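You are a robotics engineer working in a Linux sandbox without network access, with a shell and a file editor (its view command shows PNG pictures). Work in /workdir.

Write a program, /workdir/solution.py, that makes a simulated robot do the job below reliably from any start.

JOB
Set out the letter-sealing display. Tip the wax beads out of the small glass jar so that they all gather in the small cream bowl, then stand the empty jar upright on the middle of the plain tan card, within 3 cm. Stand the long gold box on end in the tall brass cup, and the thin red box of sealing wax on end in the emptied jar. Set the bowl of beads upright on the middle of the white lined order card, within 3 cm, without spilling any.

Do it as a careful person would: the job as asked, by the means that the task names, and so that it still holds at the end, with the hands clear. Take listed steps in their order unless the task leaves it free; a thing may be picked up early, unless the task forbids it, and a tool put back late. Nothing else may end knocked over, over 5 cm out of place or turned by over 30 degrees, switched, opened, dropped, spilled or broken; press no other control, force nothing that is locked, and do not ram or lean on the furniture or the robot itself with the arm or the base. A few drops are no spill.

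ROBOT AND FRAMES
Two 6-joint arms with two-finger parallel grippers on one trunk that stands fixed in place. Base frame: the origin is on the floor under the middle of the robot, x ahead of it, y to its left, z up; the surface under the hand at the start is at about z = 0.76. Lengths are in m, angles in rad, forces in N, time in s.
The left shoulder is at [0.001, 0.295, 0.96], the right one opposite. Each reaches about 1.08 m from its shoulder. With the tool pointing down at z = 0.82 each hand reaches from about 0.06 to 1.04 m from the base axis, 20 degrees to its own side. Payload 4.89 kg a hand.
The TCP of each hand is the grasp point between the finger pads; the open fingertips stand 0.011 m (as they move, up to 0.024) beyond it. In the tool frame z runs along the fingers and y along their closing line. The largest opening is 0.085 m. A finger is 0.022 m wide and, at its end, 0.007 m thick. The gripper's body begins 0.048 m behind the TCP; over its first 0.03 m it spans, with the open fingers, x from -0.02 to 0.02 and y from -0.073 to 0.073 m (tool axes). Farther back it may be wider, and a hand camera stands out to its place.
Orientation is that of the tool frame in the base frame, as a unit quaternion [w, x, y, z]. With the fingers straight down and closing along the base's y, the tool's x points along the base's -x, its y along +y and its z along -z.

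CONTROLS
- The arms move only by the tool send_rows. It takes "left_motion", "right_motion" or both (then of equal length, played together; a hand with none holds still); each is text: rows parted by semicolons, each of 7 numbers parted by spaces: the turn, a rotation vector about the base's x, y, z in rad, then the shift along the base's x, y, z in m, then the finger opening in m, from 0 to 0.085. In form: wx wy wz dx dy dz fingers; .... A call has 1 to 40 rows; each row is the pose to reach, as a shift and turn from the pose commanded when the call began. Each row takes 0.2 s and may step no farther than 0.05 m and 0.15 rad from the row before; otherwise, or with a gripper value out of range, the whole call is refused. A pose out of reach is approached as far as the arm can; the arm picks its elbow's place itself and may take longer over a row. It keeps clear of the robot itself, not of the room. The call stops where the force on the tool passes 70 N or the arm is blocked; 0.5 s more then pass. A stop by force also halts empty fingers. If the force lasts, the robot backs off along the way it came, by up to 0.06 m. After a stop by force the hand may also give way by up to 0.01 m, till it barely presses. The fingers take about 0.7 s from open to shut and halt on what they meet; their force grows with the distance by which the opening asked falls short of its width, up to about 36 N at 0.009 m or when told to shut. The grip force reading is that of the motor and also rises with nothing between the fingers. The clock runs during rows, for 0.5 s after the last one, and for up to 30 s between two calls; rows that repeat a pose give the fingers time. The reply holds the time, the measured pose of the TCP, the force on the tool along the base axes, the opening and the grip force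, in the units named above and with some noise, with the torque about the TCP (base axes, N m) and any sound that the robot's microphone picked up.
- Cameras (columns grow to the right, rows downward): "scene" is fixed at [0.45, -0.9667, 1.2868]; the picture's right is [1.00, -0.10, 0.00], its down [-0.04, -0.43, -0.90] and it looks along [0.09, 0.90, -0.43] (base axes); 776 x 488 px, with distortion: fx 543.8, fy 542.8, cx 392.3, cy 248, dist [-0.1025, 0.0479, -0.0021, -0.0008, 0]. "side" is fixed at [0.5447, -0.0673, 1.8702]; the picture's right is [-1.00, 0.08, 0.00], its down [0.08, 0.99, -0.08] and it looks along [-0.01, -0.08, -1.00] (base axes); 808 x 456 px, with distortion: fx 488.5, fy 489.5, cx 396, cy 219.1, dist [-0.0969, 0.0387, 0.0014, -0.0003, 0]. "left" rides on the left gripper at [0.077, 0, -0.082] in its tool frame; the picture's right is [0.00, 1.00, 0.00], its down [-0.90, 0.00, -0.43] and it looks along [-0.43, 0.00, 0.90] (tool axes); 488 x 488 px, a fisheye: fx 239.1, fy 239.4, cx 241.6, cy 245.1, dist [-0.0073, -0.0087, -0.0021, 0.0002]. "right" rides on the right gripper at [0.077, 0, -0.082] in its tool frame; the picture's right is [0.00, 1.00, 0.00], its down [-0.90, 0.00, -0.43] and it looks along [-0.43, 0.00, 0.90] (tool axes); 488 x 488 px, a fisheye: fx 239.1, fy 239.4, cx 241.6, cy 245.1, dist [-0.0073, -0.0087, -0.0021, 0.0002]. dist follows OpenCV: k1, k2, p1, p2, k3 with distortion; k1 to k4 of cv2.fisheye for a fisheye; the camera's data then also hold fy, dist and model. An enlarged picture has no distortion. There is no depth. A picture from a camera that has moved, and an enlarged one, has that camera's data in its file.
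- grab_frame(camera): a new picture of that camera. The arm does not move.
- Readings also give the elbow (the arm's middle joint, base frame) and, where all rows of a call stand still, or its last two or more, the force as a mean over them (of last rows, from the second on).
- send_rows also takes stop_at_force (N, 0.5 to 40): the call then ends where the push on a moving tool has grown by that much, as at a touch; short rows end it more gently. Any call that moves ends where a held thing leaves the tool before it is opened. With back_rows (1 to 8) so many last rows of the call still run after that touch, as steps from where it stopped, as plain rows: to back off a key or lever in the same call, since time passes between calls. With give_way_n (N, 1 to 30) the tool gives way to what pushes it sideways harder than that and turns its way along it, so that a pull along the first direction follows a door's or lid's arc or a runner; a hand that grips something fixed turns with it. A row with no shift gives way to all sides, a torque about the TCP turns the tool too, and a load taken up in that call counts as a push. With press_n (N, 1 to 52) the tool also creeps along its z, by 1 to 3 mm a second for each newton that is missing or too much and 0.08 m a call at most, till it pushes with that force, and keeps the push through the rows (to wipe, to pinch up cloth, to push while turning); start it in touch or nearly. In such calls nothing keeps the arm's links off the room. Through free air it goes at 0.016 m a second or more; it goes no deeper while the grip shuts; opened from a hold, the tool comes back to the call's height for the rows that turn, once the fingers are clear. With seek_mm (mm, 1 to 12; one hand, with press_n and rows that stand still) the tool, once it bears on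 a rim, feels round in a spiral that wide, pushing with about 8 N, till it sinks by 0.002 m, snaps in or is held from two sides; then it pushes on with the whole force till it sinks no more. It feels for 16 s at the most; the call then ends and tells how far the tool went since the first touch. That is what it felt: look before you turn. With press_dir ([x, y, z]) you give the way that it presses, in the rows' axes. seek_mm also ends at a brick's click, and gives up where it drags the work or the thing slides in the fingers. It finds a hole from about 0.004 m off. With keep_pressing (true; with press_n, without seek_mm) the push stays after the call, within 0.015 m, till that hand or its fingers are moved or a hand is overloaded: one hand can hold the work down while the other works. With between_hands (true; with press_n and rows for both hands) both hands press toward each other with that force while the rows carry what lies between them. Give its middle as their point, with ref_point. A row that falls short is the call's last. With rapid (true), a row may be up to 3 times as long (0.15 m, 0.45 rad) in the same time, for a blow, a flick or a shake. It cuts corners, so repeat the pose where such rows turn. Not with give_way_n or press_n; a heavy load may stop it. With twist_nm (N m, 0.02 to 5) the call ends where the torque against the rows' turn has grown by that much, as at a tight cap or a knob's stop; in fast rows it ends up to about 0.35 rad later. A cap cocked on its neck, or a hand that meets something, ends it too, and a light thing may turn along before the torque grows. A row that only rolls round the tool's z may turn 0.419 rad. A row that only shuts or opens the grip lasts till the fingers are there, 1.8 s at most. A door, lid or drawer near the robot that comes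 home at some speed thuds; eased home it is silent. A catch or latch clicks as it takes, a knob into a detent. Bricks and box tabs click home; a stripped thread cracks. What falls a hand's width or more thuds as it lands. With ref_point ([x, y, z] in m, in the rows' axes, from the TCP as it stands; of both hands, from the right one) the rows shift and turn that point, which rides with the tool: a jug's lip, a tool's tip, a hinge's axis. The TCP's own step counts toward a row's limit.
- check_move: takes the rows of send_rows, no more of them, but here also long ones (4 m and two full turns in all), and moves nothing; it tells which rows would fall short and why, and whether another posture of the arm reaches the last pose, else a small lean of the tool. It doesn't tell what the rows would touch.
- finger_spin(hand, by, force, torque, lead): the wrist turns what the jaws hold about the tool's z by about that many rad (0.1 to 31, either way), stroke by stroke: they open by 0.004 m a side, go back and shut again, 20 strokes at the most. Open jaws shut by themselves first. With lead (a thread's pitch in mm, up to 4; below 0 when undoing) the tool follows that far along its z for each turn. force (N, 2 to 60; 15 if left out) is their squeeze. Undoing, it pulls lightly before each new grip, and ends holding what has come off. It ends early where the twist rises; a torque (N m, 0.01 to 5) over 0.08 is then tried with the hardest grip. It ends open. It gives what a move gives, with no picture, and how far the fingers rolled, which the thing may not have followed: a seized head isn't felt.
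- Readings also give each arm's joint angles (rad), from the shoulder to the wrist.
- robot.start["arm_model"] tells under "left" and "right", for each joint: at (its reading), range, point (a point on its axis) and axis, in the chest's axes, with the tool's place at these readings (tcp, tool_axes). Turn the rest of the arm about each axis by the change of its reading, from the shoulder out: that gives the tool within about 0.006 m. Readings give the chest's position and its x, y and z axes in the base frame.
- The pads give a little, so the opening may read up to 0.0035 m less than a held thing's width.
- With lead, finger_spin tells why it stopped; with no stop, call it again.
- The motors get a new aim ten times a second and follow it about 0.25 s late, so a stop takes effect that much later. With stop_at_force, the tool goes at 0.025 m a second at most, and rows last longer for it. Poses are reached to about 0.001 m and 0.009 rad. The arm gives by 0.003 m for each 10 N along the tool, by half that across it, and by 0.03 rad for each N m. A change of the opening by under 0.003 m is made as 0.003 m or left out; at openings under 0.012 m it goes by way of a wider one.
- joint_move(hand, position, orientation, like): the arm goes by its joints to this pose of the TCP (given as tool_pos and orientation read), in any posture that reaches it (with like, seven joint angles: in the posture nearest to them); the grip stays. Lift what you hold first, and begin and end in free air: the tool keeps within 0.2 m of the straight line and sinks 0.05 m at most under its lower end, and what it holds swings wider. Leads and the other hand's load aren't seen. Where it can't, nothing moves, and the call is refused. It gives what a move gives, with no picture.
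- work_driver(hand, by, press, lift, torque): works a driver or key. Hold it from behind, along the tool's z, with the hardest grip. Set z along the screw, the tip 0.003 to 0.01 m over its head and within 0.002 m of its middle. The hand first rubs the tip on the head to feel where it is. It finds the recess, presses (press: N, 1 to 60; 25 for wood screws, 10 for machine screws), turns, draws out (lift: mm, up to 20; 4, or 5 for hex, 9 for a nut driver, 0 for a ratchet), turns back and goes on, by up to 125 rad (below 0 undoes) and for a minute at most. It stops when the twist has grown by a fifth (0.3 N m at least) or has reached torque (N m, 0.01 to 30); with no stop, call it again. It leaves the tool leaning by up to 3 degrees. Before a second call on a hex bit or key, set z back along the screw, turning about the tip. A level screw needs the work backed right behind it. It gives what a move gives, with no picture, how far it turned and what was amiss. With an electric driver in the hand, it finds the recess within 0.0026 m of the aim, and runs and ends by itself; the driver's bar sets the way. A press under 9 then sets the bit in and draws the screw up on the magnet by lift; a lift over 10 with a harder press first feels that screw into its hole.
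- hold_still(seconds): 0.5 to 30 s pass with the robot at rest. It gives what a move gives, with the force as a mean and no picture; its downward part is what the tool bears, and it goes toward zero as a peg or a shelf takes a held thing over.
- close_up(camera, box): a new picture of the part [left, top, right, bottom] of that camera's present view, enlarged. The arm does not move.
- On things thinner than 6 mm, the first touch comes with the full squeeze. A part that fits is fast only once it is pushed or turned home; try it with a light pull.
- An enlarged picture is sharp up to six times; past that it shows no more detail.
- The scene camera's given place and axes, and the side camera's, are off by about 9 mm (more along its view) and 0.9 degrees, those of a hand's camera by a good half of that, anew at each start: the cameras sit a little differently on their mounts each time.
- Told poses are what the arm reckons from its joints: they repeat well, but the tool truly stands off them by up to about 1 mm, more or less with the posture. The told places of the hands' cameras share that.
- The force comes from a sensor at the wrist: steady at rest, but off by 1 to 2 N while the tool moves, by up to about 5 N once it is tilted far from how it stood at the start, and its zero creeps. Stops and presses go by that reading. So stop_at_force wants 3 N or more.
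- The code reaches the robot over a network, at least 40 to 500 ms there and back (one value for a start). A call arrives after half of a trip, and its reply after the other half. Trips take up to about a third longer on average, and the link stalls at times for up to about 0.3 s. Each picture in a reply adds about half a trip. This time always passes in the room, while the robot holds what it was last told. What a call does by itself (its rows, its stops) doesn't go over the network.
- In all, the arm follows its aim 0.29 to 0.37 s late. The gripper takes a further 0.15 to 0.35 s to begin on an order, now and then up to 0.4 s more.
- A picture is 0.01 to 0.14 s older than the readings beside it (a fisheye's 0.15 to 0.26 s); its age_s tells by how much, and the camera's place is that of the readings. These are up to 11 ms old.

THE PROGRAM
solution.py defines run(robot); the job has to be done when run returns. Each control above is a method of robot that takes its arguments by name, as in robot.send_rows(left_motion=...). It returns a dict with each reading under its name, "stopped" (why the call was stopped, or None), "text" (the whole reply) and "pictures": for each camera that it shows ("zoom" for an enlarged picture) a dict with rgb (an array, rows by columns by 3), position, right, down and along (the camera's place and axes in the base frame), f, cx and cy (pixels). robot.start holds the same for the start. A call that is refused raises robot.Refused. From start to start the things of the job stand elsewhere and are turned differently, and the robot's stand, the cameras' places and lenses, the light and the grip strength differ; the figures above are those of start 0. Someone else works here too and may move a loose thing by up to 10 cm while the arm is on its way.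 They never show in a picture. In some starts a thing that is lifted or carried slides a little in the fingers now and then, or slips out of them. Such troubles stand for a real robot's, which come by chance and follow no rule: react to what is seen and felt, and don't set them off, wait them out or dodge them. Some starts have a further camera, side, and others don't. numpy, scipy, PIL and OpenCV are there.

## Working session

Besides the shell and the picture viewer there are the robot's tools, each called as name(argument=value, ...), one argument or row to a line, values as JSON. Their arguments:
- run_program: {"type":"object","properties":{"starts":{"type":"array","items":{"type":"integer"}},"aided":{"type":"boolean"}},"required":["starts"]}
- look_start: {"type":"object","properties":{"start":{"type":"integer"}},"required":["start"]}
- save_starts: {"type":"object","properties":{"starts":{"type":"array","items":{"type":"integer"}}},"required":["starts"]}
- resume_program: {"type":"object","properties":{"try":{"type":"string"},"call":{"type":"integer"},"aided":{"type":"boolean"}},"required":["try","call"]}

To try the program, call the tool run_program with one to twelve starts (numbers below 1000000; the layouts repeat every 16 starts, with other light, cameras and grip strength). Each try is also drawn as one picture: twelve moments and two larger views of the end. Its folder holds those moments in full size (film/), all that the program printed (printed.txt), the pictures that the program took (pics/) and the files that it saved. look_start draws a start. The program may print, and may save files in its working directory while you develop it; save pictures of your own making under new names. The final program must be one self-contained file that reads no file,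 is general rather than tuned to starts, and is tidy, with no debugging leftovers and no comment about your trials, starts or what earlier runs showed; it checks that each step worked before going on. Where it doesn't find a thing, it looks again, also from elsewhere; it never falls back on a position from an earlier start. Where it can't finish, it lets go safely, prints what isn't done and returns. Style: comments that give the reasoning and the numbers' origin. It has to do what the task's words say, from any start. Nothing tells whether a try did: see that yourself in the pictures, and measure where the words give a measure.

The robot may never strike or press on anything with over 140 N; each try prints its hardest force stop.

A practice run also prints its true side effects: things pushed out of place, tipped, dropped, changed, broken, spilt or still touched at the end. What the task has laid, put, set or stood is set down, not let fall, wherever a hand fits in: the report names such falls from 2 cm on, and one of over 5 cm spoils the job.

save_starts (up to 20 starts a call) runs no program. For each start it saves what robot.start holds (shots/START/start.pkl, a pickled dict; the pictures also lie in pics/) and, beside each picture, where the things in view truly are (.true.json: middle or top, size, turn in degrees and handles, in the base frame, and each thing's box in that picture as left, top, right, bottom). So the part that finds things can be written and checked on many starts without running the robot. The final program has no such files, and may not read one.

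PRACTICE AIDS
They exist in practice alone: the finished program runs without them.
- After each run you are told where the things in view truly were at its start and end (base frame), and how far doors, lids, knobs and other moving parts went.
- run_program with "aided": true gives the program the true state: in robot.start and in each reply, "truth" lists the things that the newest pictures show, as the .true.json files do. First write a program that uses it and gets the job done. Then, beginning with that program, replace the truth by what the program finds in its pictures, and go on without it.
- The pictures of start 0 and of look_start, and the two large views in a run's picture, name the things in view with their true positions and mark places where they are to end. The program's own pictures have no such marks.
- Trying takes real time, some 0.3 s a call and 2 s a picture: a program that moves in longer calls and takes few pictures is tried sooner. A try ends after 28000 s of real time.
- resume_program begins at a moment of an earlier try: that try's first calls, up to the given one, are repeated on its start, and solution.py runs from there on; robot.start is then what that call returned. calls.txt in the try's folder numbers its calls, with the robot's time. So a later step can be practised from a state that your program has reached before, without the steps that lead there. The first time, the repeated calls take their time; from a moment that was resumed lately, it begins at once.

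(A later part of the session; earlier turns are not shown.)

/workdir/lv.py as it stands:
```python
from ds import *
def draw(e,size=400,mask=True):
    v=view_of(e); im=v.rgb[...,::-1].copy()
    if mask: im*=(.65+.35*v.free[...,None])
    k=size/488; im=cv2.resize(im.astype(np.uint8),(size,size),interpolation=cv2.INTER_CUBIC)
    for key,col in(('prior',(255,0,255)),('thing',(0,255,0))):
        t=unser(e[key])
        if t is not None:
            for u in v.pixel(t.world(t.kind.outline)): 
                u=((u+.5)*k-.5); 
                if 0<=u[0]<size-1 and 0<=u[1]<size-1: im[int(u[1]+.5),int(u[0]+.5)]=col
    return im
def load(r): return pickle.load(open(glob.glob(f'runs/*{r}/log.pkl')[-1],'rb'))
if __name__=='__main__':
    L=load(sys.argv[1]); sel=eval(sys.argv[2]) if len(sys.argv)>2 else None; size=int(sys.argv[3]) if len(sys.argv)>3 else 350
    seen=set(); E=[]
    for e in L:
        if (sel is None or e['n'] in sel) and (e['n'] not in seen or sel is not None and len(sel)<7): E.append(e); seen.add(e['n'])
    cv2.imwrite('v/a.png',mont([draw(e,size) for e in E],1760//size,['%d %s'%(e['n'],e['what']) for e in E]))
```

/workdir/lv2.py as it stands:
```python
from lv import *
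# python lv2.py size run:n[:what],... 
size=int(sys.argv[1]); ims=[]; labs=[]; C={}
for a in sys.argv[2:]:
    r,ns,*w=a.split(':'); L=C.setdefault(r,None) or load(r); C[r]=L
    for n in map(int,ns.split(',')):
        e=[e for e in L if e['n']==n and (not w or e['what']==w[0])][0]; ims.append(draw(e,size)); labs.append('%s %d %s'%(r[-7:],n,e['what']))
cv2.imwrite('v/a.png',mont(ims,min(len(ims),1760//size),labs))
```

```bash
cd /workdir; sed -n '/grasp gold/,/seek/p' runs/020_start100/log.txt | cut -c1-140 | grep -v zoom | head -70; echo; sed -n '/grasp red/,$p' runs/020_start117/log.txt | cut -c1-140 | grep -v zoom| sed -n '/end gold/,/end red/p' | head -120
```

```text
#122 t261 grasp gold box cost 6.05 right head -2 lean 29 open 0.042 [0.7722 0.1347 0.7984]
#127 t279 spot gold box [0.8172 0.133  0.7755] err[0.2 -0.0 0.5] tilt 0 s1.00
#127 t279 spot cup [ 0.9757 -0.0281  0.764 ] err[1.7 -1.1 0.0] tilt None s1.00
#127 t279 spot red box [0.8299 0.2023 0.7829] err[-0.1 0.3 -0.1] tilt 0 s1.00
#130 t283 spot gold box [0.8171 0.1327 0.7755] err[0.1 -0.3 0.5] tilt 0 s1.00
#130 t283 spot cup [0.8039 0.1006 0.764 ] err[-170.1 127.6 0.0] tilt None s0.00
#130 t283 spot red box [0.8296 0.202  0.7829] err[-0.4 0.0 -0.1] tilt 0 s1.00
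#132 t289 width 0.0373 29.5
#135 t290 held gold box [0.8175 0.1341 0.776 ] err[0.5 1.1 -0.0] tilt 0/0 d0.7 turn 0.2
#139 t297 held gold box [0.803  0.1347 0.8917] err[29.0 -1.3 40.7] tilt 64/0 d0.0 turn 0.0
#139 t297 spot cup [ 0.9756 -0.028   0.764 ] err[1.6 -1.0 0.0] tilt None s1.00
#139 t297 aim cup 2.1137 180.0000
#143 t303 held gold box [0.8664 0.0542 0.9799] err[0.4 -41.8 28.9] tilt 78/38 d0.0 turn 0.0
#143 t303 spot cup [ 0.9748 -0.0265  0.764 ] err[0.8 0.5 0.0] tilt None s1.00
#147 t309 held gold box [0.9171 0.0043 0.985 ] err[-32.9 -37.7 -5.0] tilt 118/70 d0.0 turn 0.0
#147 t309 spot cup [ 0.975  -0.0257  0.764 ] err[1.0 1.3 0.0] tilt None s1.00
#151 t315 held gold box [ 0.9805 -0.0231  0.9271] err[-41.5 -0.1 -27.9] tilt 154/90 d0.0 turn 0.0
#151 t315 spot cup [ 0.976  -0.0258  0.764 ] err[2.0 1.2 -46.0] tilt 0 s1.00
#152 t317 hang 0.0152
#153 t323 STOP send_rows stopped in row 25 (right hand): the force on the tool changed by as much as
#153 t323 down 0.0159 [ 0.7  2.  -0.4] [0.06 0.26 0.11]
#155 t324 low gold box [ 0.9808 -0.024   0.8452] err[-42.2 -0.0 -30.8] tilt 157
#155 t324 TROUBLE the gold box didn't go down far enough
#157 t326 mishap gold box [ 0.9808 -0.024   0.8452] err[-42.2 -0.0 -30.8] tilt 157
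#157 t326 width 0.0373 26.2 [ 0.9579 -0.0242  0.8884]
#162 t332 held gold box [ 0.9805 -0.0271  0.9265] err[-42.5 -0.1 -29.5] tilt 155/89 d0.0 turn 0.0
#162 t332 spot cup [ 0.9759 -0.0257  0.764 ] err[1.9 1.3 -46.0] tilt 0 s1.00
#162 t332 aim cup 1.8429 180.0000
#163 t334 hang 0.0152
#164 t340 STOP send_rows stopped in row 25 (right hand): the force on the tool changed by as much as
#164 t340 down 0.0158 [1.9 2.8 1.7] [0.06 0.12 0.22]
#166 t341 low gold box [ 0.9812 -0.0274  0.845 ] err[-41.8 -0.4 -29.0] tilt 156
#166 t341 TROUBLE the gold box didn't go down far enough
#168 t342 mishap gold box [ 0.9812 -0.0274  0.845 ] err[-41.8 -0.4 -29.0] tilt 156
#168 t342 width 0.0373 25.6 [ 0.9585 -0.0274  0.8883]
#173 t348 held gold box [ 0.9797 -0.0264  0.9254] err[-42.3 0.6 -28.6] tilt 155/89 d0.0 turn 0.0
#175 t360 STOP send_rows stopped in row 6 (right hand): the force on the tool changed by as much as 
#175 t360 down 0.0786 [0.6 0.6 1.7] [-0.09  0.08 -0.06]
#177 t361 low gold box [0.8173 0.1318 0.8545] err[27.3 -1.2 42.5] tilt 63
#178 t363 released 0.0432 0.0430
#182 t371 seek cup [ 0.9745 -0.0276  0.764 ] err[0.5 -0.6 -46.0] tilt 0 s0.78

#162 t364 end gold box NONE s1.00
#162 t364 grasp red box cost 2.75 left head -179 lean 22 open 0.028 [0.8079 0.2909 0.8123]
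#167 t380 spot red box [0.7675 0.2936 0.7855] err[0.5 1.6 2.5] tilt 0 s1.00
#170 t384 spot red box [0.7679 0.2938 0.7855] err[0.9 1.8 2.5] tilt 0 s1.00
#172 t390 width 0.0139 20.7
#175 t392 held red box [0.7671 0.2941 0.7863] err[0.1 1.1 3.3] tilt 1/0 d0.2 turn 0.5
#179 t399 held red box [0.7785 0.2945 0.9035] err[0.5 1.5 3.5] tilt 0/0 d0.1 turn 0.2
#179 t399 spot jar [0.6825 0.3722 0.8025] err[182.5 189.2 -0.5] tilt 0 s0.00
#179 t399 aim jar 0.6658 264.0000
#183 t405 held red box [0.6972 0.2594 0.9818] err[2.2 0.4 2.8] tilt 28/28 d1.9 turn 0.0
#183 t405 spot jar [0.4991 0.1839 0.8025] err[-0.9 0.9 -0.5] tilt 0 s1.00
#187 t410 held red box [0.619  0.2303 0.9812] err[1.0 0.3 2.2] tilt 55/55 d2.0 turn 0.1
#187 t410 spot jar [0.4994 0.1852 0.8025] err[-0.6 2.2 -0.5] tilt 0 s1.00
#191 t416 held red box [0.5533 0.2082 0.9765] err[2.3 0.2 3.5] tilt 77/77 d2.0 turn 0.3
#191 t416 spot jar [0.5001 0.1856 0.8025] err[0.1 2.6 -0.5] tilt 0 s1.00
#195 t422 held red box [0.5026 0.1856 0.9211] err[1.6 -0.4 4.1] tilt 90/91 d0.0 turn 0.2
#195 t422 spot jar [0.5008 0.1875 0.8025] err[0.8 4.5 -0.5] tilt 0 s1.00
#196 t424 hang 0.0041
#197 t427 STOP send_rows stopped in row 7 (left hand): the force on the tool changed by as much as w
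#197 t427 down 0.0798 [ 1.6 -2.3  2.5] [-0.38  0.11  0.25]
#199 t428 low red box [0.4999 0.186  0.9019] err[0.9 -3.0 1.9] tilt 92
#199 t428 TROUBLE the red box didn't go down far enough
#201 t430 mishap red box [0.4999 0.186  0.9019] err[0.9 -3.0 1.9] tilt 92
#201 t430 width 0.0139 20.6 [0.4973 0.1593 0.9419]
#206 t436 held red box [0.5022 0.186  0.9217] err[1.2 -1.0 3.7] tilt 92/92 d1.3 turn 2.0
#206 t436 spot jar [0.5007 0.1866 0.8025] err[0.7 4.6 -0.5] tilt 0 s1.00
#206 t436 aim jar 0.4273 264.0000
#207 t438 hang 0.0043
#208 t441 STOP send_rows stopped in row 7 (left hand): the force on the tool changed by as much as w
#208 t441 down 0.0804 [ 1.6 -2.8  2.5] [-0.34  0.1   0.27]
#210 t442 low red box [0.5003 0.185  0.9028] err[0.3 -3.0 2.8] tilt 91
#210 t442 TROUBLE the red box didn't go down far enough
#212 t444 mishap red box [0.5003 0.185  0.9028] err[0.3 -3.0 2.8] tilt 91
#212 t444 width 0.0139 21.2 [0.4975 0.1585 0.943 ]
#217 t450 held red box [0.5024 0.1875 0.922 ] err[1.4 -0.5 4.0] tilt 94/94 d0.9 turn 1.4
#219 t462 STOP send_rows stopped in row 15 (left hand): the force on the tool changed by as much as 
#219 t462 down 0.0440 [0.3 0.1 1.2] [ 0.   -0.1  -0.01]
#221 t464 low red box [0.7677 0.2941 0.8295] err[3.7 0.1 2.5] tilt 1
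#222 t466 released 0.0190 0.0190
#226 t475 seek jar [0.5015 0.1822 0.8025] err[1.5 1.2 -0.5] tilt 0 s1.00
#229 t481 seek red box [0.7738 0.2821 0.783 ] err[2.8 -4.9 -21.0] tilt 28 s0.52
#232 t486 seek red box [0.7763 0.2826 0.783 ] err[5.3 -4.4 -21.0] tilt 28 s0.83
#232 t486 grasp red box cost 2.98 left head -171 lean 22 open 0.028 [0.8178 0.2891 0.8098]
#236 t496 spot red box [0.7759 0.2829 0.783 ] err[4.9 -4.1 -21.0] tilt 28 s1.00
#239 t500 spot red box [0.7752 0.2829 0.783 ] err[4.2 -4.1 -21.0] tilt 28 s1.00
#241 t507 width 0.0139 21.2
#244 t508 held red box [0.7647 0.2815 0.7816] err[-7.3 -0.5 -22.4] tilt 25/6 d10.7 turn 5.6
#248 t515 held red box [0.7869 0.2853 0.9212] err[3.9 1.3 -0.8] tilt 25/11 d24.4 turn 5.4
#248 t515 spot jar [0.6945 0.3432 0.8025] err[194.5 162.2 -0.5] tilt 0 s0.00
#248 t515 aim jar 1.4262 264.0000
#252 t522 held red box [0.6744 0.2321 0.965 ] err[2.4 3.1 1.0] tilt 43/42 d1.1 turn 6.9
#252 t522 spot jar [0.4991 0.1831 0.8025] err[-0.9 2.1 -0.5] tilt 0 s1.00
#256 t528 held red box [0.5795 0.2061 0.954 ] err[2.5 3.1 3.0] tilt 60/64 d0.6 turn 2.3
#256 t528 spot jar [0.4994 0.1854 0.8025] err[-0.6 4.4 -0.5] tilt 0 s1.00
#260 t534 held red box [0.5026 0.1834 0.9171] err[1.6 1.4 4.1] tilt 76/80 d0.2 turn 0.2
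#260 t534 spot jar [0.5006 0.1864 0.8025] err[0.6 5.4 -0.5] tilt 0 s1.00
#260 t534 TROUBLE the left arm has no free way
#262 t537 mishap red box [0.5015 0.1814 0.9165] err[0.5 -0.6 3.5] tilt 76
#262 t537 width 0.0139 20.8 [0.5    0.1679 0.957 ]
#267 t542 held red box [0.5026 0.1834 0.9171] err[1.6 1.4 4.1] tilt 76/80 d0.0 turn 0.0
#267 t542 spot jar [0.5006 0.1863 0.8025] err[0.6 5.3 -0.5] tilt 0 s1.00
#267 t542 aim jar inf 0.0000
#267 t542 TROUBLE there is no room at the jar
#269 t545 mishap red box [0.5015 0.1814 0.9165] err[0.5 -0.6 3.5] tilt 76
#269 t545 width 0.0139 21.0 [0.5    0.1679 0.957 ]
#274 t550 held red box [0.5026 0.1833 0.9172] err[1.6 1.3 4.2] tilt 76/81 d0.1 turn 0.1
#277 t565 STOP send_rows stopped in row 4 (left hand): the force on the tool changed by as much as w
#277 t565 down 0.0057 [0.1 0.  1. ] [ 0.   -0.02  0.  ]
#279 t567 low red box [0.7749 0.2834 0.7885] err[2.9 1.4 1.5] tilt 4
#280 t569 released 0.0190 0.0190
#284 t578 seek jar [0.5015 0.1824 0.8025] err[1.5 1.4 -0.5] tilt 0 s1.00
#287 t584 seek red box [0.772  0.2837 0.783 ] err[0.0 1.7 0.0] tilt 0 s1.00
#287 t584 grasp red box cost 2.81 left head -171 lean 22 open 0.028 [0.8135 0.2903 0.8098]
#291 t595 spot red box [0.7724 0.2836 0.783 ] err[0.4 1.6 0.0] tilt 0 s1.00
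#294 t599 spot red box [0.7724 0.2839 0.783 ] err[0.4 1.9 0.0] tilt 0 s1.00
#296 t605 width 0.0139 20.4
#299 t607 held red box [0.7729 0.2833 0.7835] err[0.9 0.3 0.5] tilt 0/0 d0.7 turn 0.1
#303 t614 held red box [0.7843 0.2854 0.9013] err[1.3 0.4 0.3] tilt 0/0 d0.0 turn 0.0
#303 t614 spot jar [0.6945 0.3434 0.8025] err[194.5 162.4 -0.5] tilt 0 s0.00
#303 t614 aim jar 0.6646 264.0000
#307 t620 held red box [0.7003 0.2519 0.9779] err[1.3 1.9 -0.1] tilt 28/28 d0.2 turn 0.0
#307 t620 spot jar [0.4995 0.1826 0.8025] err[-0.5 1.6 -0.5] tilt 0 s1.00
#311 t626 held red box [0.6213 0.2247 0.9774] err[-0.7 1.7 0.4] tilt 55/55 d2.0 turn 0.1
#311 t626 spot jar [0.4995 0.1836 0.8025] err[-0.5 2.6 -0.5] tilt 0 s1.00
#315 t632 held red box [0.555  0.2056 0.9735] err[2.0 2.6 2.5] tilt 77/77 d2.4 turn 0.0
#315 t632 spot jar [0.5001 0.1844 0.8025] err[0.1 3.4 -0.5] tilt 0 s1.00
#319 t637 held red box [0.503  0.184  0.9189] err[2.0 2.0 2.9] tilt 90/90 d0.0 turn 0.2
#319 t637 spot jar [0.5007 0.1862 0.8025] err[0.7 5.2 -0.5] tilt 0 s1.00
#320 t640 hang 0.0029
#322 t649 down 0.0000 [ 1.4 -3.4  3.9] [-0.35  0.13  0.28]
#324 t650 low red box [0.5001 0.1844 0.8209] err[1.1 0.4 1.9] tilt 90
#325 t653 released 0.0190 0.0190
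#329 t663 spot jar [0.5003 0.1819 0.8025] err[0.3 0.9 -0.5] tilt 0 s1.00
#329 t663 end red box NONE s1.00
#366 t737 end gold box NONE s1.00
#369 t743 spot jar [0.5003 0.1803 0.8025] err[0.3 -0.7 -0.5] tilt 0 s1.00
#369 t743 end red box NONE s1.00
```

```bash
cd /workdir; python lv2.py 440 020_start100:135,139,143,151:held 020_start117:195:held 020_start117:199,221,232; grep -h zoom runs/01[347]*/log.txt runs/020*/log.txt | awk '{print $4}' | sort | awk '{s=substr($1,2)+0; b=(s<0)?-1:int(s*5)/5; h[b]++} END{for(k in h) print k,h[k]}' | sort -n; grep -H "zoom  s-1" runs/01[347]*/log.txt runs/020*/log.txt | cut -c1-60
```

```text
-1 6
0 1
0.2 2
0.4 6
0.6 4
0.8 25
1 44
1.2 101
1.4 92
1.6 41
1.8 4
runs/020_start100/log.txt:#139 t297 zoom  s-1.00 panel 37.07
runs/020_start100/log.txt:#143 t303 zoom  s-1.00 panel 37.07
runs/020_start100/log.txt:#147 t309 zoom  s-1.00 panel 37.07
runs/020_start100/log.txt:#151 t315 zoom  s-1.00 panel 37.07
runs/020_start100/log.txt:#162 t332 zoom  s-1.00 panel 37.07
runs/020_start100/log.txt:#173 t348 zoom  s-1.00 panel 37.07
```

View /workdir/v/a.png

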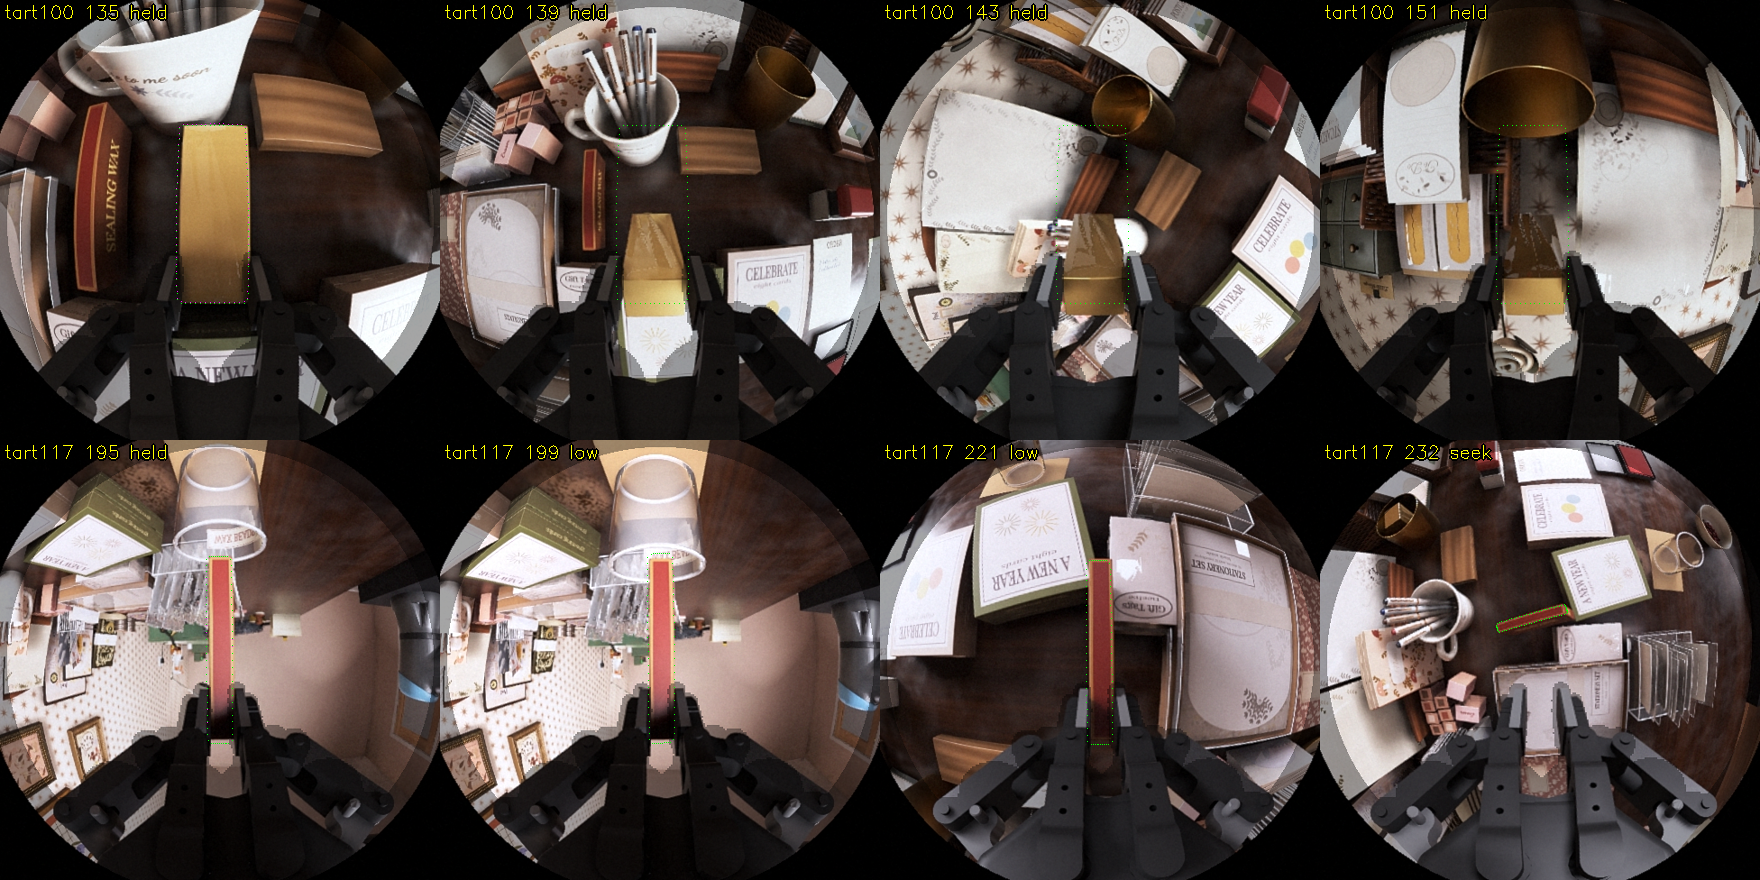

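```bash
cd /workdir && ls && wc -l dev/*.py && cat dev/p0_head.py dev/p2_view.py
```

```text
bak
build.py
cal_test.py
camlib.py
dev
dev_v1
ds.py
ed.py
lv.py
lv2.py
m1.py
m2.py
m3.py
mont.py
pics
runs
shots
solution.py
start0
t1.py
t10.py
t11.py
t12.py
t13.py
t14.py
t15.py
t16.py
t17.py
t18.py
t19.py
t2.py
t20.py
t21.py
t22.py
t23.py
t24.py
t25.py
t26.py
t3.py
t4.py
t5.py
t6.py
t7.py
t8.py
t9.py
truth.py
v
   37 dev/base0.py
   55 dev/dbg.py
   19 dev/e1.py
   30 dev/e2.py
   20 dev/e3.py
   39 dev/e4.py
   31 dev/e5.py
   42 dev/p0_head.py
  157 dev/p1_arm.py
  243 dev/p2_view.py
  378 dev/p3_find.py
  219 dev/p4_plan.py
  567 dev/p5_job.py
 1837 total
from collections import Counter
from itertools import combinations, product

import numpy as np
import cv2
from scipy.optimize import least_squares
from scipy.spatial.transform import Rotation

TABLE = 0.76
UP = np.array([0.0, 0.0, 1.0])
OPEN = 0.085
rad = np.radians
norm = np.linalg.norm


class Trouble(Exception):
    """A step did not work out; the message says what was seen or felt."""


def turn(vector):
    return Rotation.from_rotvec(vector).as_matrix()


def turn_of(matrix):
    return Rotation.from_matrix(matrix).as_rotvec()


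def cross(a, b):
    """For single vectors; many times quicker than numpy's."""
    return np.array([a[1] * b[2] - a[2] * b[1], a[2] * b[0] - a[0] * b[2], a[0] * b[1] - a[1] * b[0]])


def level(heading):
    return np.array([np.cos(heading), np.sin(heading), 0.0])


def leaning(heading, lean, camera_up):
    """Tool axes with a level closing line and fingers `lean` off plumb, toward `heading`."""
    z = np.sin(lean) * level(heading) - np.cos(lean) * UP
    y = level(heading + np.pi / 2) * (-1 if camera_up else 1)
    return np.column_stack([cross(y, z), y, z])


# ---------------------------------------------------------------- the hand's shape

def tip_reach(opening):
    """How far the fingertips stand beyond the TCP: they swing on a 57.5 mm link (11 to 24 mm)."""
    return np.sqrt(0.0575 ** 2 - (opening / 2 - 0.0055) ** 2) - 0.033


def hand_balls(opening):
    """The gripper as balls (x, y, z, radius) in the tool frame, from its stated sizes and pictures."""
    tip, half = tip_reach(opening), opening / 2
    pad = [(x, 0.0035, s, 0.0035) for x in (-0.0075, 0, 0.0075) for s in np.arange(0.0035, 0.035, 0.007)]
    # From 6.5 mm above the tip a bracket, 7 mm thick, backs the pad; it ends in the pins of the linkage.
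    bracket = [(x, 0.0105, s, 0.0035) for x in (-0.0035, 0.0035) for s in np.arange(0.01, 0.04, 0.007)]
    pins = [(x, y, s, 0.006) for x in (-0.008, 0, 0.008) for y, s in ((0.007, 0.045), (0.016, 0.048), (0.025, 0.051))]
    side = [(x, half + y, tip - s, radius) for x, y, s, radius in pad + bracket + pins]
    side += [(0, half / 2 + 0.038, -0.052, 0.015), (0, half / 2 + 0.012, -0.05, 0.018), (0, 0.048, -0.08, 0.021)]
    middle = [(0, 0, -0.082, 0.03), (0, 0, -0.118, 0.04), (0, 0, -0.155, 0.04), (0, 0, -0.195, 0.045),
              (-0.04, 0, -0.103, 0.024), (0.08, 0, -0.102, 0.022)]
    return np.array(side + [(x, -y, z, r) for x, y, z, r in side] + middle)


def placed(balls, p, R):
    return np.column_stack([balls[:, :3] @ R.T + p, balls[:, 3]])


# ---------------------------------------------------------------- pictures

def camera_pose(picture):
    u, _, vt = np.linalg.svd(np.column_stack([picture["right"], picture["down"], picture["along"]]))
    return np.array(picture["position"], float), u @ vt


class View:
    """One picture of a hand's camera: a fisheye picture, or a close-up, which has no distortion."""

    def __init__(self, picture, camera_in_tool, mount, opening):
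        self.rgb = picture["rgb"].astype(np.float32)
        self.told = camera_pose(picture)
        self.tool_axes = self.told[1] @ camera_in_tool[1].T
        self.tool_at = self.told[0] - self.tool_axes @ camera_in_tool[0]
        self.focal = np.array([picture["f"], picture.get("fy", picture["f"])])
        self.middle = np.array([picture["cx"], picture["cy"]])
        self.bend = picture.get("dist")
        self.hand = hand_balls(opening)[:-1]
        self.set_mount(mount)
        self.mask()

    def set_mount(self, mount):
        """Correct the told pose by a turn and a shift in the camera's own axes."""
        self.R = self.told[1] @ turn(mount[:3])
        self.eye = self.told[0] + self.told[1] @ mount[3:]

    def mask(self):
        """Mark the pixels that show the room: not the lens's rim or the gripper."""
        rows, columns = self.rgb.shape[:2]
        off_middle = np.hypot(*np.meshgrid(np.arange(columns) - columns / 2, np.arange(rows) - rows / 2))
        self.free = np.float32(off_middle < (np.inf if self.bend is None else 0.485 * columns))
        self.hide(placed(self.hand, self.tool_at, self.tool_axes))

    def hide(self, balls):
        """Leave out the pixels that show these balls, and 2 mm around them."""
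        rows, columns = self.free.shape
        rays = self.own_ray(np.dstack(np.meshgrid(np.arange(0.5, columns, 2), np.arange(0.5, rows, 2))))
        middles = (balls[:, :3] - self.eye) @ self.R
        edge = np.sqrt(np.maximum(norm(middles, axis=1) ** 2 - (balls[:, 3] + 0.002) ** 2, 0))
        free = np.float32(np.all(rays @ middles.T < edge, axis=-1))
        self.free *= cv2.resize(free, (columns, rows), interpolation=cv2.INTER_NEAREST)

    def stretch(self, angle):
        if self.bend is None:
            return np.tan(angle) / angle
        a2, k = angle * angle, self.bend
        return 1 + a2 * (k[0] + a2 * (k[1] + a2 * (k[2] + a2 * k[3])))

    def pixel(self, points):
        q = (points - self.eye) @ self.R
        out = np.hypot(q[..., 0], q[..., 1]) + 1e-12
        angle = np.minimum(np.arctan2(out, q[..., 2]), 1.5)
        return q[..., :2] * (angle * self.stretch(angle) / out)[..., None] * self.focal + self.middle

    def own_ray(self, pixels):
        m = (np.asarray(pixels, float) - self.middle) / self.focal
        out = np.hypot(m[..., 0], m[..., 1]) + 1e-12
        angle = np.arctan(out)
        for _ in range(0 if self.bend is None else 6):
            angle = out / self.stretch(angle)
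        return np.concatenate([m * (np.sin(angle) / out)[..., None], np.cos(angle)[..., None]], -1)

    def at_pixels(self, pixels, blur=0.0):
        """Colours at a 2-d array of pixel places, and whether each shows the room."""
        image = cv2.GaussianBlur(self.rgb, (0, 0), blur) if blur > 0.3 else self.rgb
        u, v = (np.ascontiguousarray(pixels[..., k], np.float32) for k in (0, 1))
        return cv2.remap(image, u, v, cv2.INTER_LINEAR), cv2.remap(self.free, u, v, cv2.INTER_LINEAR) > 0.99

    def colours(self, points):
        return self.at_pixels(self.pixel(points))

    def plan(self, grid, z):
        """The picture redrawn from straight above, true to scale for whatever lies at height z."""
        coarse = np.dstack([grid.coarse, np.full(grid.coarse.shape[:2], z)])
        pixels = cv2.resize(self.pixel(coarse).astype(np.float32), grid.shape[::-1])
        rgb, free = self.at_pixels(pixels, 0.4 * grid.cell * self.focal[0] / max(self.eye[2] - z, 0.08))
        free[:3], free[-3:], free[:, :3], free[:, -3:] = False, False, False, False
        return rgb, free


class Grid:
    """Square cells on the table; rows run along x, columns along y."""

    def __init__(self, low, high, cell):
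        self.cell = cell
        blocks = np.ceil((np.array(high) - low) / (4 * cell)).astype(int)
        self.shape = tuple(4 * blocks)
        lay = lambda n, size: np.dstack(np.meshgrid(*[low[k] + (np.arange(n[k]) + 0.5) * size for k in (0, 1)],
                                                    indexing="ij"))
        self.xy, self.coarse = lay(self.shape, cell), lay(blocks, 4 * cell)

    def distance(self, place):
        return np.hypot(self.xy[..., 0] - place[0], self.xy[..., 1] - place[1]).astype(np.float32)


def calibrate(views):
    """Find how a hand's camera really sits: rays to the same mark in two pictures have to meet."""
    sift, marks, pairs = cv2.SIFT_create(contrastThreshold=0.015), [], []
    for view in views:
        room = cv2.erode(view.free, np.ones((21, 21))).astype(np.uint8)
        keys, looks = sift.detectAndCompute(view.rgb.mean(2).astype(np.uint8), room)
        if len(keys) < 10:
            raise Trouble("a hand's camera shows nothing to go by")
        # OpenCV's SIFT reports places a quarter pixel too far right and down.
        marks.append((view.own_ray(np.array([k.pt for k in keys]) - 0.25), np.sqrt(looks / looks.sum(1)[:, None])))
    for i, j in combinations(range(len(views)), 2):
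        alike = marks[i][1] @ marks[j][1].T
        best = alike.argmax(1)
        gaps = 1 + np.partition(-alike, 1, axis=1)[:, :2]
        good = (alike.argmax(0)[best] == np.arange(len(best))) & (gaps[:, 0] < 0.72 * gaps[:, 1])
        pairs += [(i, j, *marks[i][0][k], *marks[j][0][best[k]]) for k in np.nonzero(good)[0]]
    pairs = np.array(pairs)
    first, second = pairs[:, :2].T.astype(int)

    def misses(mount):
        for view in views:
            view.set_mount(mount)
        axes, eyes = np.array([v.R for v in views]), np.array([v.eye for v in views])
        a = np.einsum("nij,nj->ni", axes[first], pairs[:, 2:5])
        b = np.einsum("nij,nj->ni", axes[second], pairs[:, 5:8])
        base, n = eyes[second] - eyes[first], np.cross(a, b)
        size = norm(n, axis=1) + 1e-9
        along_a, along_b = ((np.cross(base, ray) * n).sum(1) / size ** 2 for ray in (b, a))
        return (base * n).sum(1) / size / np.hypot(along_a, along_b), eyes[first, 2] + along_a * a[:, 2]

    # A match is good to about half a pixel (0.002 rad); mounts are off by up to about 0.02 rad and 0.02 m.
    mount = np.zeros(6)
    for limit in (0.06, 0.015, 0.006, 0.004):
        miss, height = misses(mount)
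        kept = (abs(miss) < limit) & (abs(height - TABLE - 0.1) < 0.15)
        if kept.sum() < 100:
            raise Trouble("too few marks to calibrate a hand's camera")
        mount = least_squares(lambda m: np.concatenate([misses(m)[0][kept] / 0.002, m / 0.03]), mount,
                              loss="soft_l1", f_scale=limit / 0.008, x_scale=0.01).x
    for view in views:
        view.set_mount(mount)
        view.mask()
    return mount


def outside(across, along):
    """Signed distance to a corner, from the signed distances to its two faces."""
    return np.hypot(np.maximum(across, 0), np.maximum(along, 0)) + np.minimum(np.maximum(across, along), 0)


class Relief:
    """What stands on the table besides the job's things: each cell at the height where all views agree."""

    grid = Grid((0.16, -0.56), (1.12, 0.56), 0.0025)
    heights = np.arange(TABLE, TABLE + 0.18, 0.005)

    def __init__(self, views, things):
        self.layer, self.sure = self.sweep(views)
        self.leave_out(things)

    def leave_out(self, things):
        """Take these things out of the relief: they are known better by their outlines, and they move."""
        layer, sure = self.layer, self.sure
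        points = np.dstack([self.grid.xy, self.heights[layer]])
        for thing in things:
            around, over = thing.beside(points), points[..., 2] - thing.top[2]
            if thing.kind.round:
                sure &= (around > 0.012) | ((around > 0) & (over > 0.02))
            elif thing.kind.solid:
                sure &= (around > 0.008) | ((around > -0.003) & (over > 0.008))
        # Chance matches are single cells, or specks of about a square centimetre thrice as high as all around them.
        shifts = list(product(range(-3, 4), repeat=2))
        sure = sure & (sum(np.roll(sure, s, (0, 1)) & (abs(np.roll(layer, s, (0, 1)) - layer) <= 1) for s in shifts) >= 7)
        company = [cv2.boxFilter(np.float32(sure & (3 * layer > k)), -1, (25, 25), normalize=False)
                   for k in range(len(self.heights))]
        sure &= np.take_along_axis(np.array(company), layer[None], 0)[0] >= 24
        way_to = lambda cells: cv2.distanceTransform((~cells).astype(np.uint8), cv2.DIST_L2, 5).clip(0, 200)
        solid = [sure & (layer >= k) for k in range(len(self.heights))]
        # The matching window, which reaches two cells to each side, draws every outline that much too fat.
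        self.flat = (np.dstack([way_to(cells) - way_to(~cells) for cells in solid]) + 1.8) * self.grid.cell

    def cells(self, places):
        index = np.rint((places - self.grid.xy[0, 0]) / self.grid.cell).astype(int)
        return tuple(np.clip(index[..., k], 0, self.grid.shape[k] - 1) for k in (0, 1))

    def sweep(self, views):
        """For each cell the index of its best height, and whether something is sure to be there."""
        grid, heights = self.grid, self.heights
        mean = lambda image: cv2.blur(image, (5, 5))
        near = [grid.distance(view.eye) < 0.33 for view in views]
        agree = []
        for z in heights:
            total, squares, count = (np.zeros(grid.shape, np.float32) for _ in range(3))
            for view, close in zip(views, near):
                rgb, free = view.plan(grid, z)
                seen = close & (cv2.erode(free.astype(np.uint8), np.ones((7, 7))) > 0)
                grey = np.sqrt(0.5 * (rgb[..., 0] + rgb[..., 1]))
                detail = grey - mean(grey)
                detail *= seen / np.sqrt(np.abs(mean(detail * detail)) + 0.15 ** 2)
                total, squares, count = total + detail, squares + detail * detail, count + seen
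            # Mean correlation over all pairs of views; few views agree by chance, so they count for less.
            agree.append((total * total - squares) / (count * (count - 1) + 10))
        scores = np.array([mean(layer) for layer in agree])
        layer, best = scores.argmax(0), scores.max(0)
        # Near the cameras the views overlap less and chance matches are more common.
        least = np.interp(heights[layer], (TABLE + 0.11, TABLE + 0.17), (0.23, 0.36))
        sure = (best > least) & (np.take_along_axis(np.array(agree), layer[None], 0)[0] > least) & (layer >= 2)
        # A ghost is made of edges that lie elsewhere: along its lines of sight there is a better match.
        points = np.column_stack([grid.xy[sure], heights[layer[sure]]])
        votes, voters = 0, 0
        for view, close in zip(views, near):
            along = (heights - view.eye[2]) / (points[:, 2:] - view.eye[2])
            rows, columns = self.cells(view.eye[:2] + along[..., None] * (points[:, None, :2] - view.eye[:2]))
            rival = scores[np.arange(len(heights)), rows, columns].max(1)
            voter = close[sure] & view.colours(points[None])[1][0]
            votes, voters = votes + (voter & (rival < best[sure] + 0.03)), voters + voter
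        sure[sure] = (votes >= 3) & (2 * votes > voters)
        return layer, sure

    def gap(self, points):
        return outside(self.flat[self.cells(points[..., :2])], points[..., 2:] - self.heights).min(-1)
```

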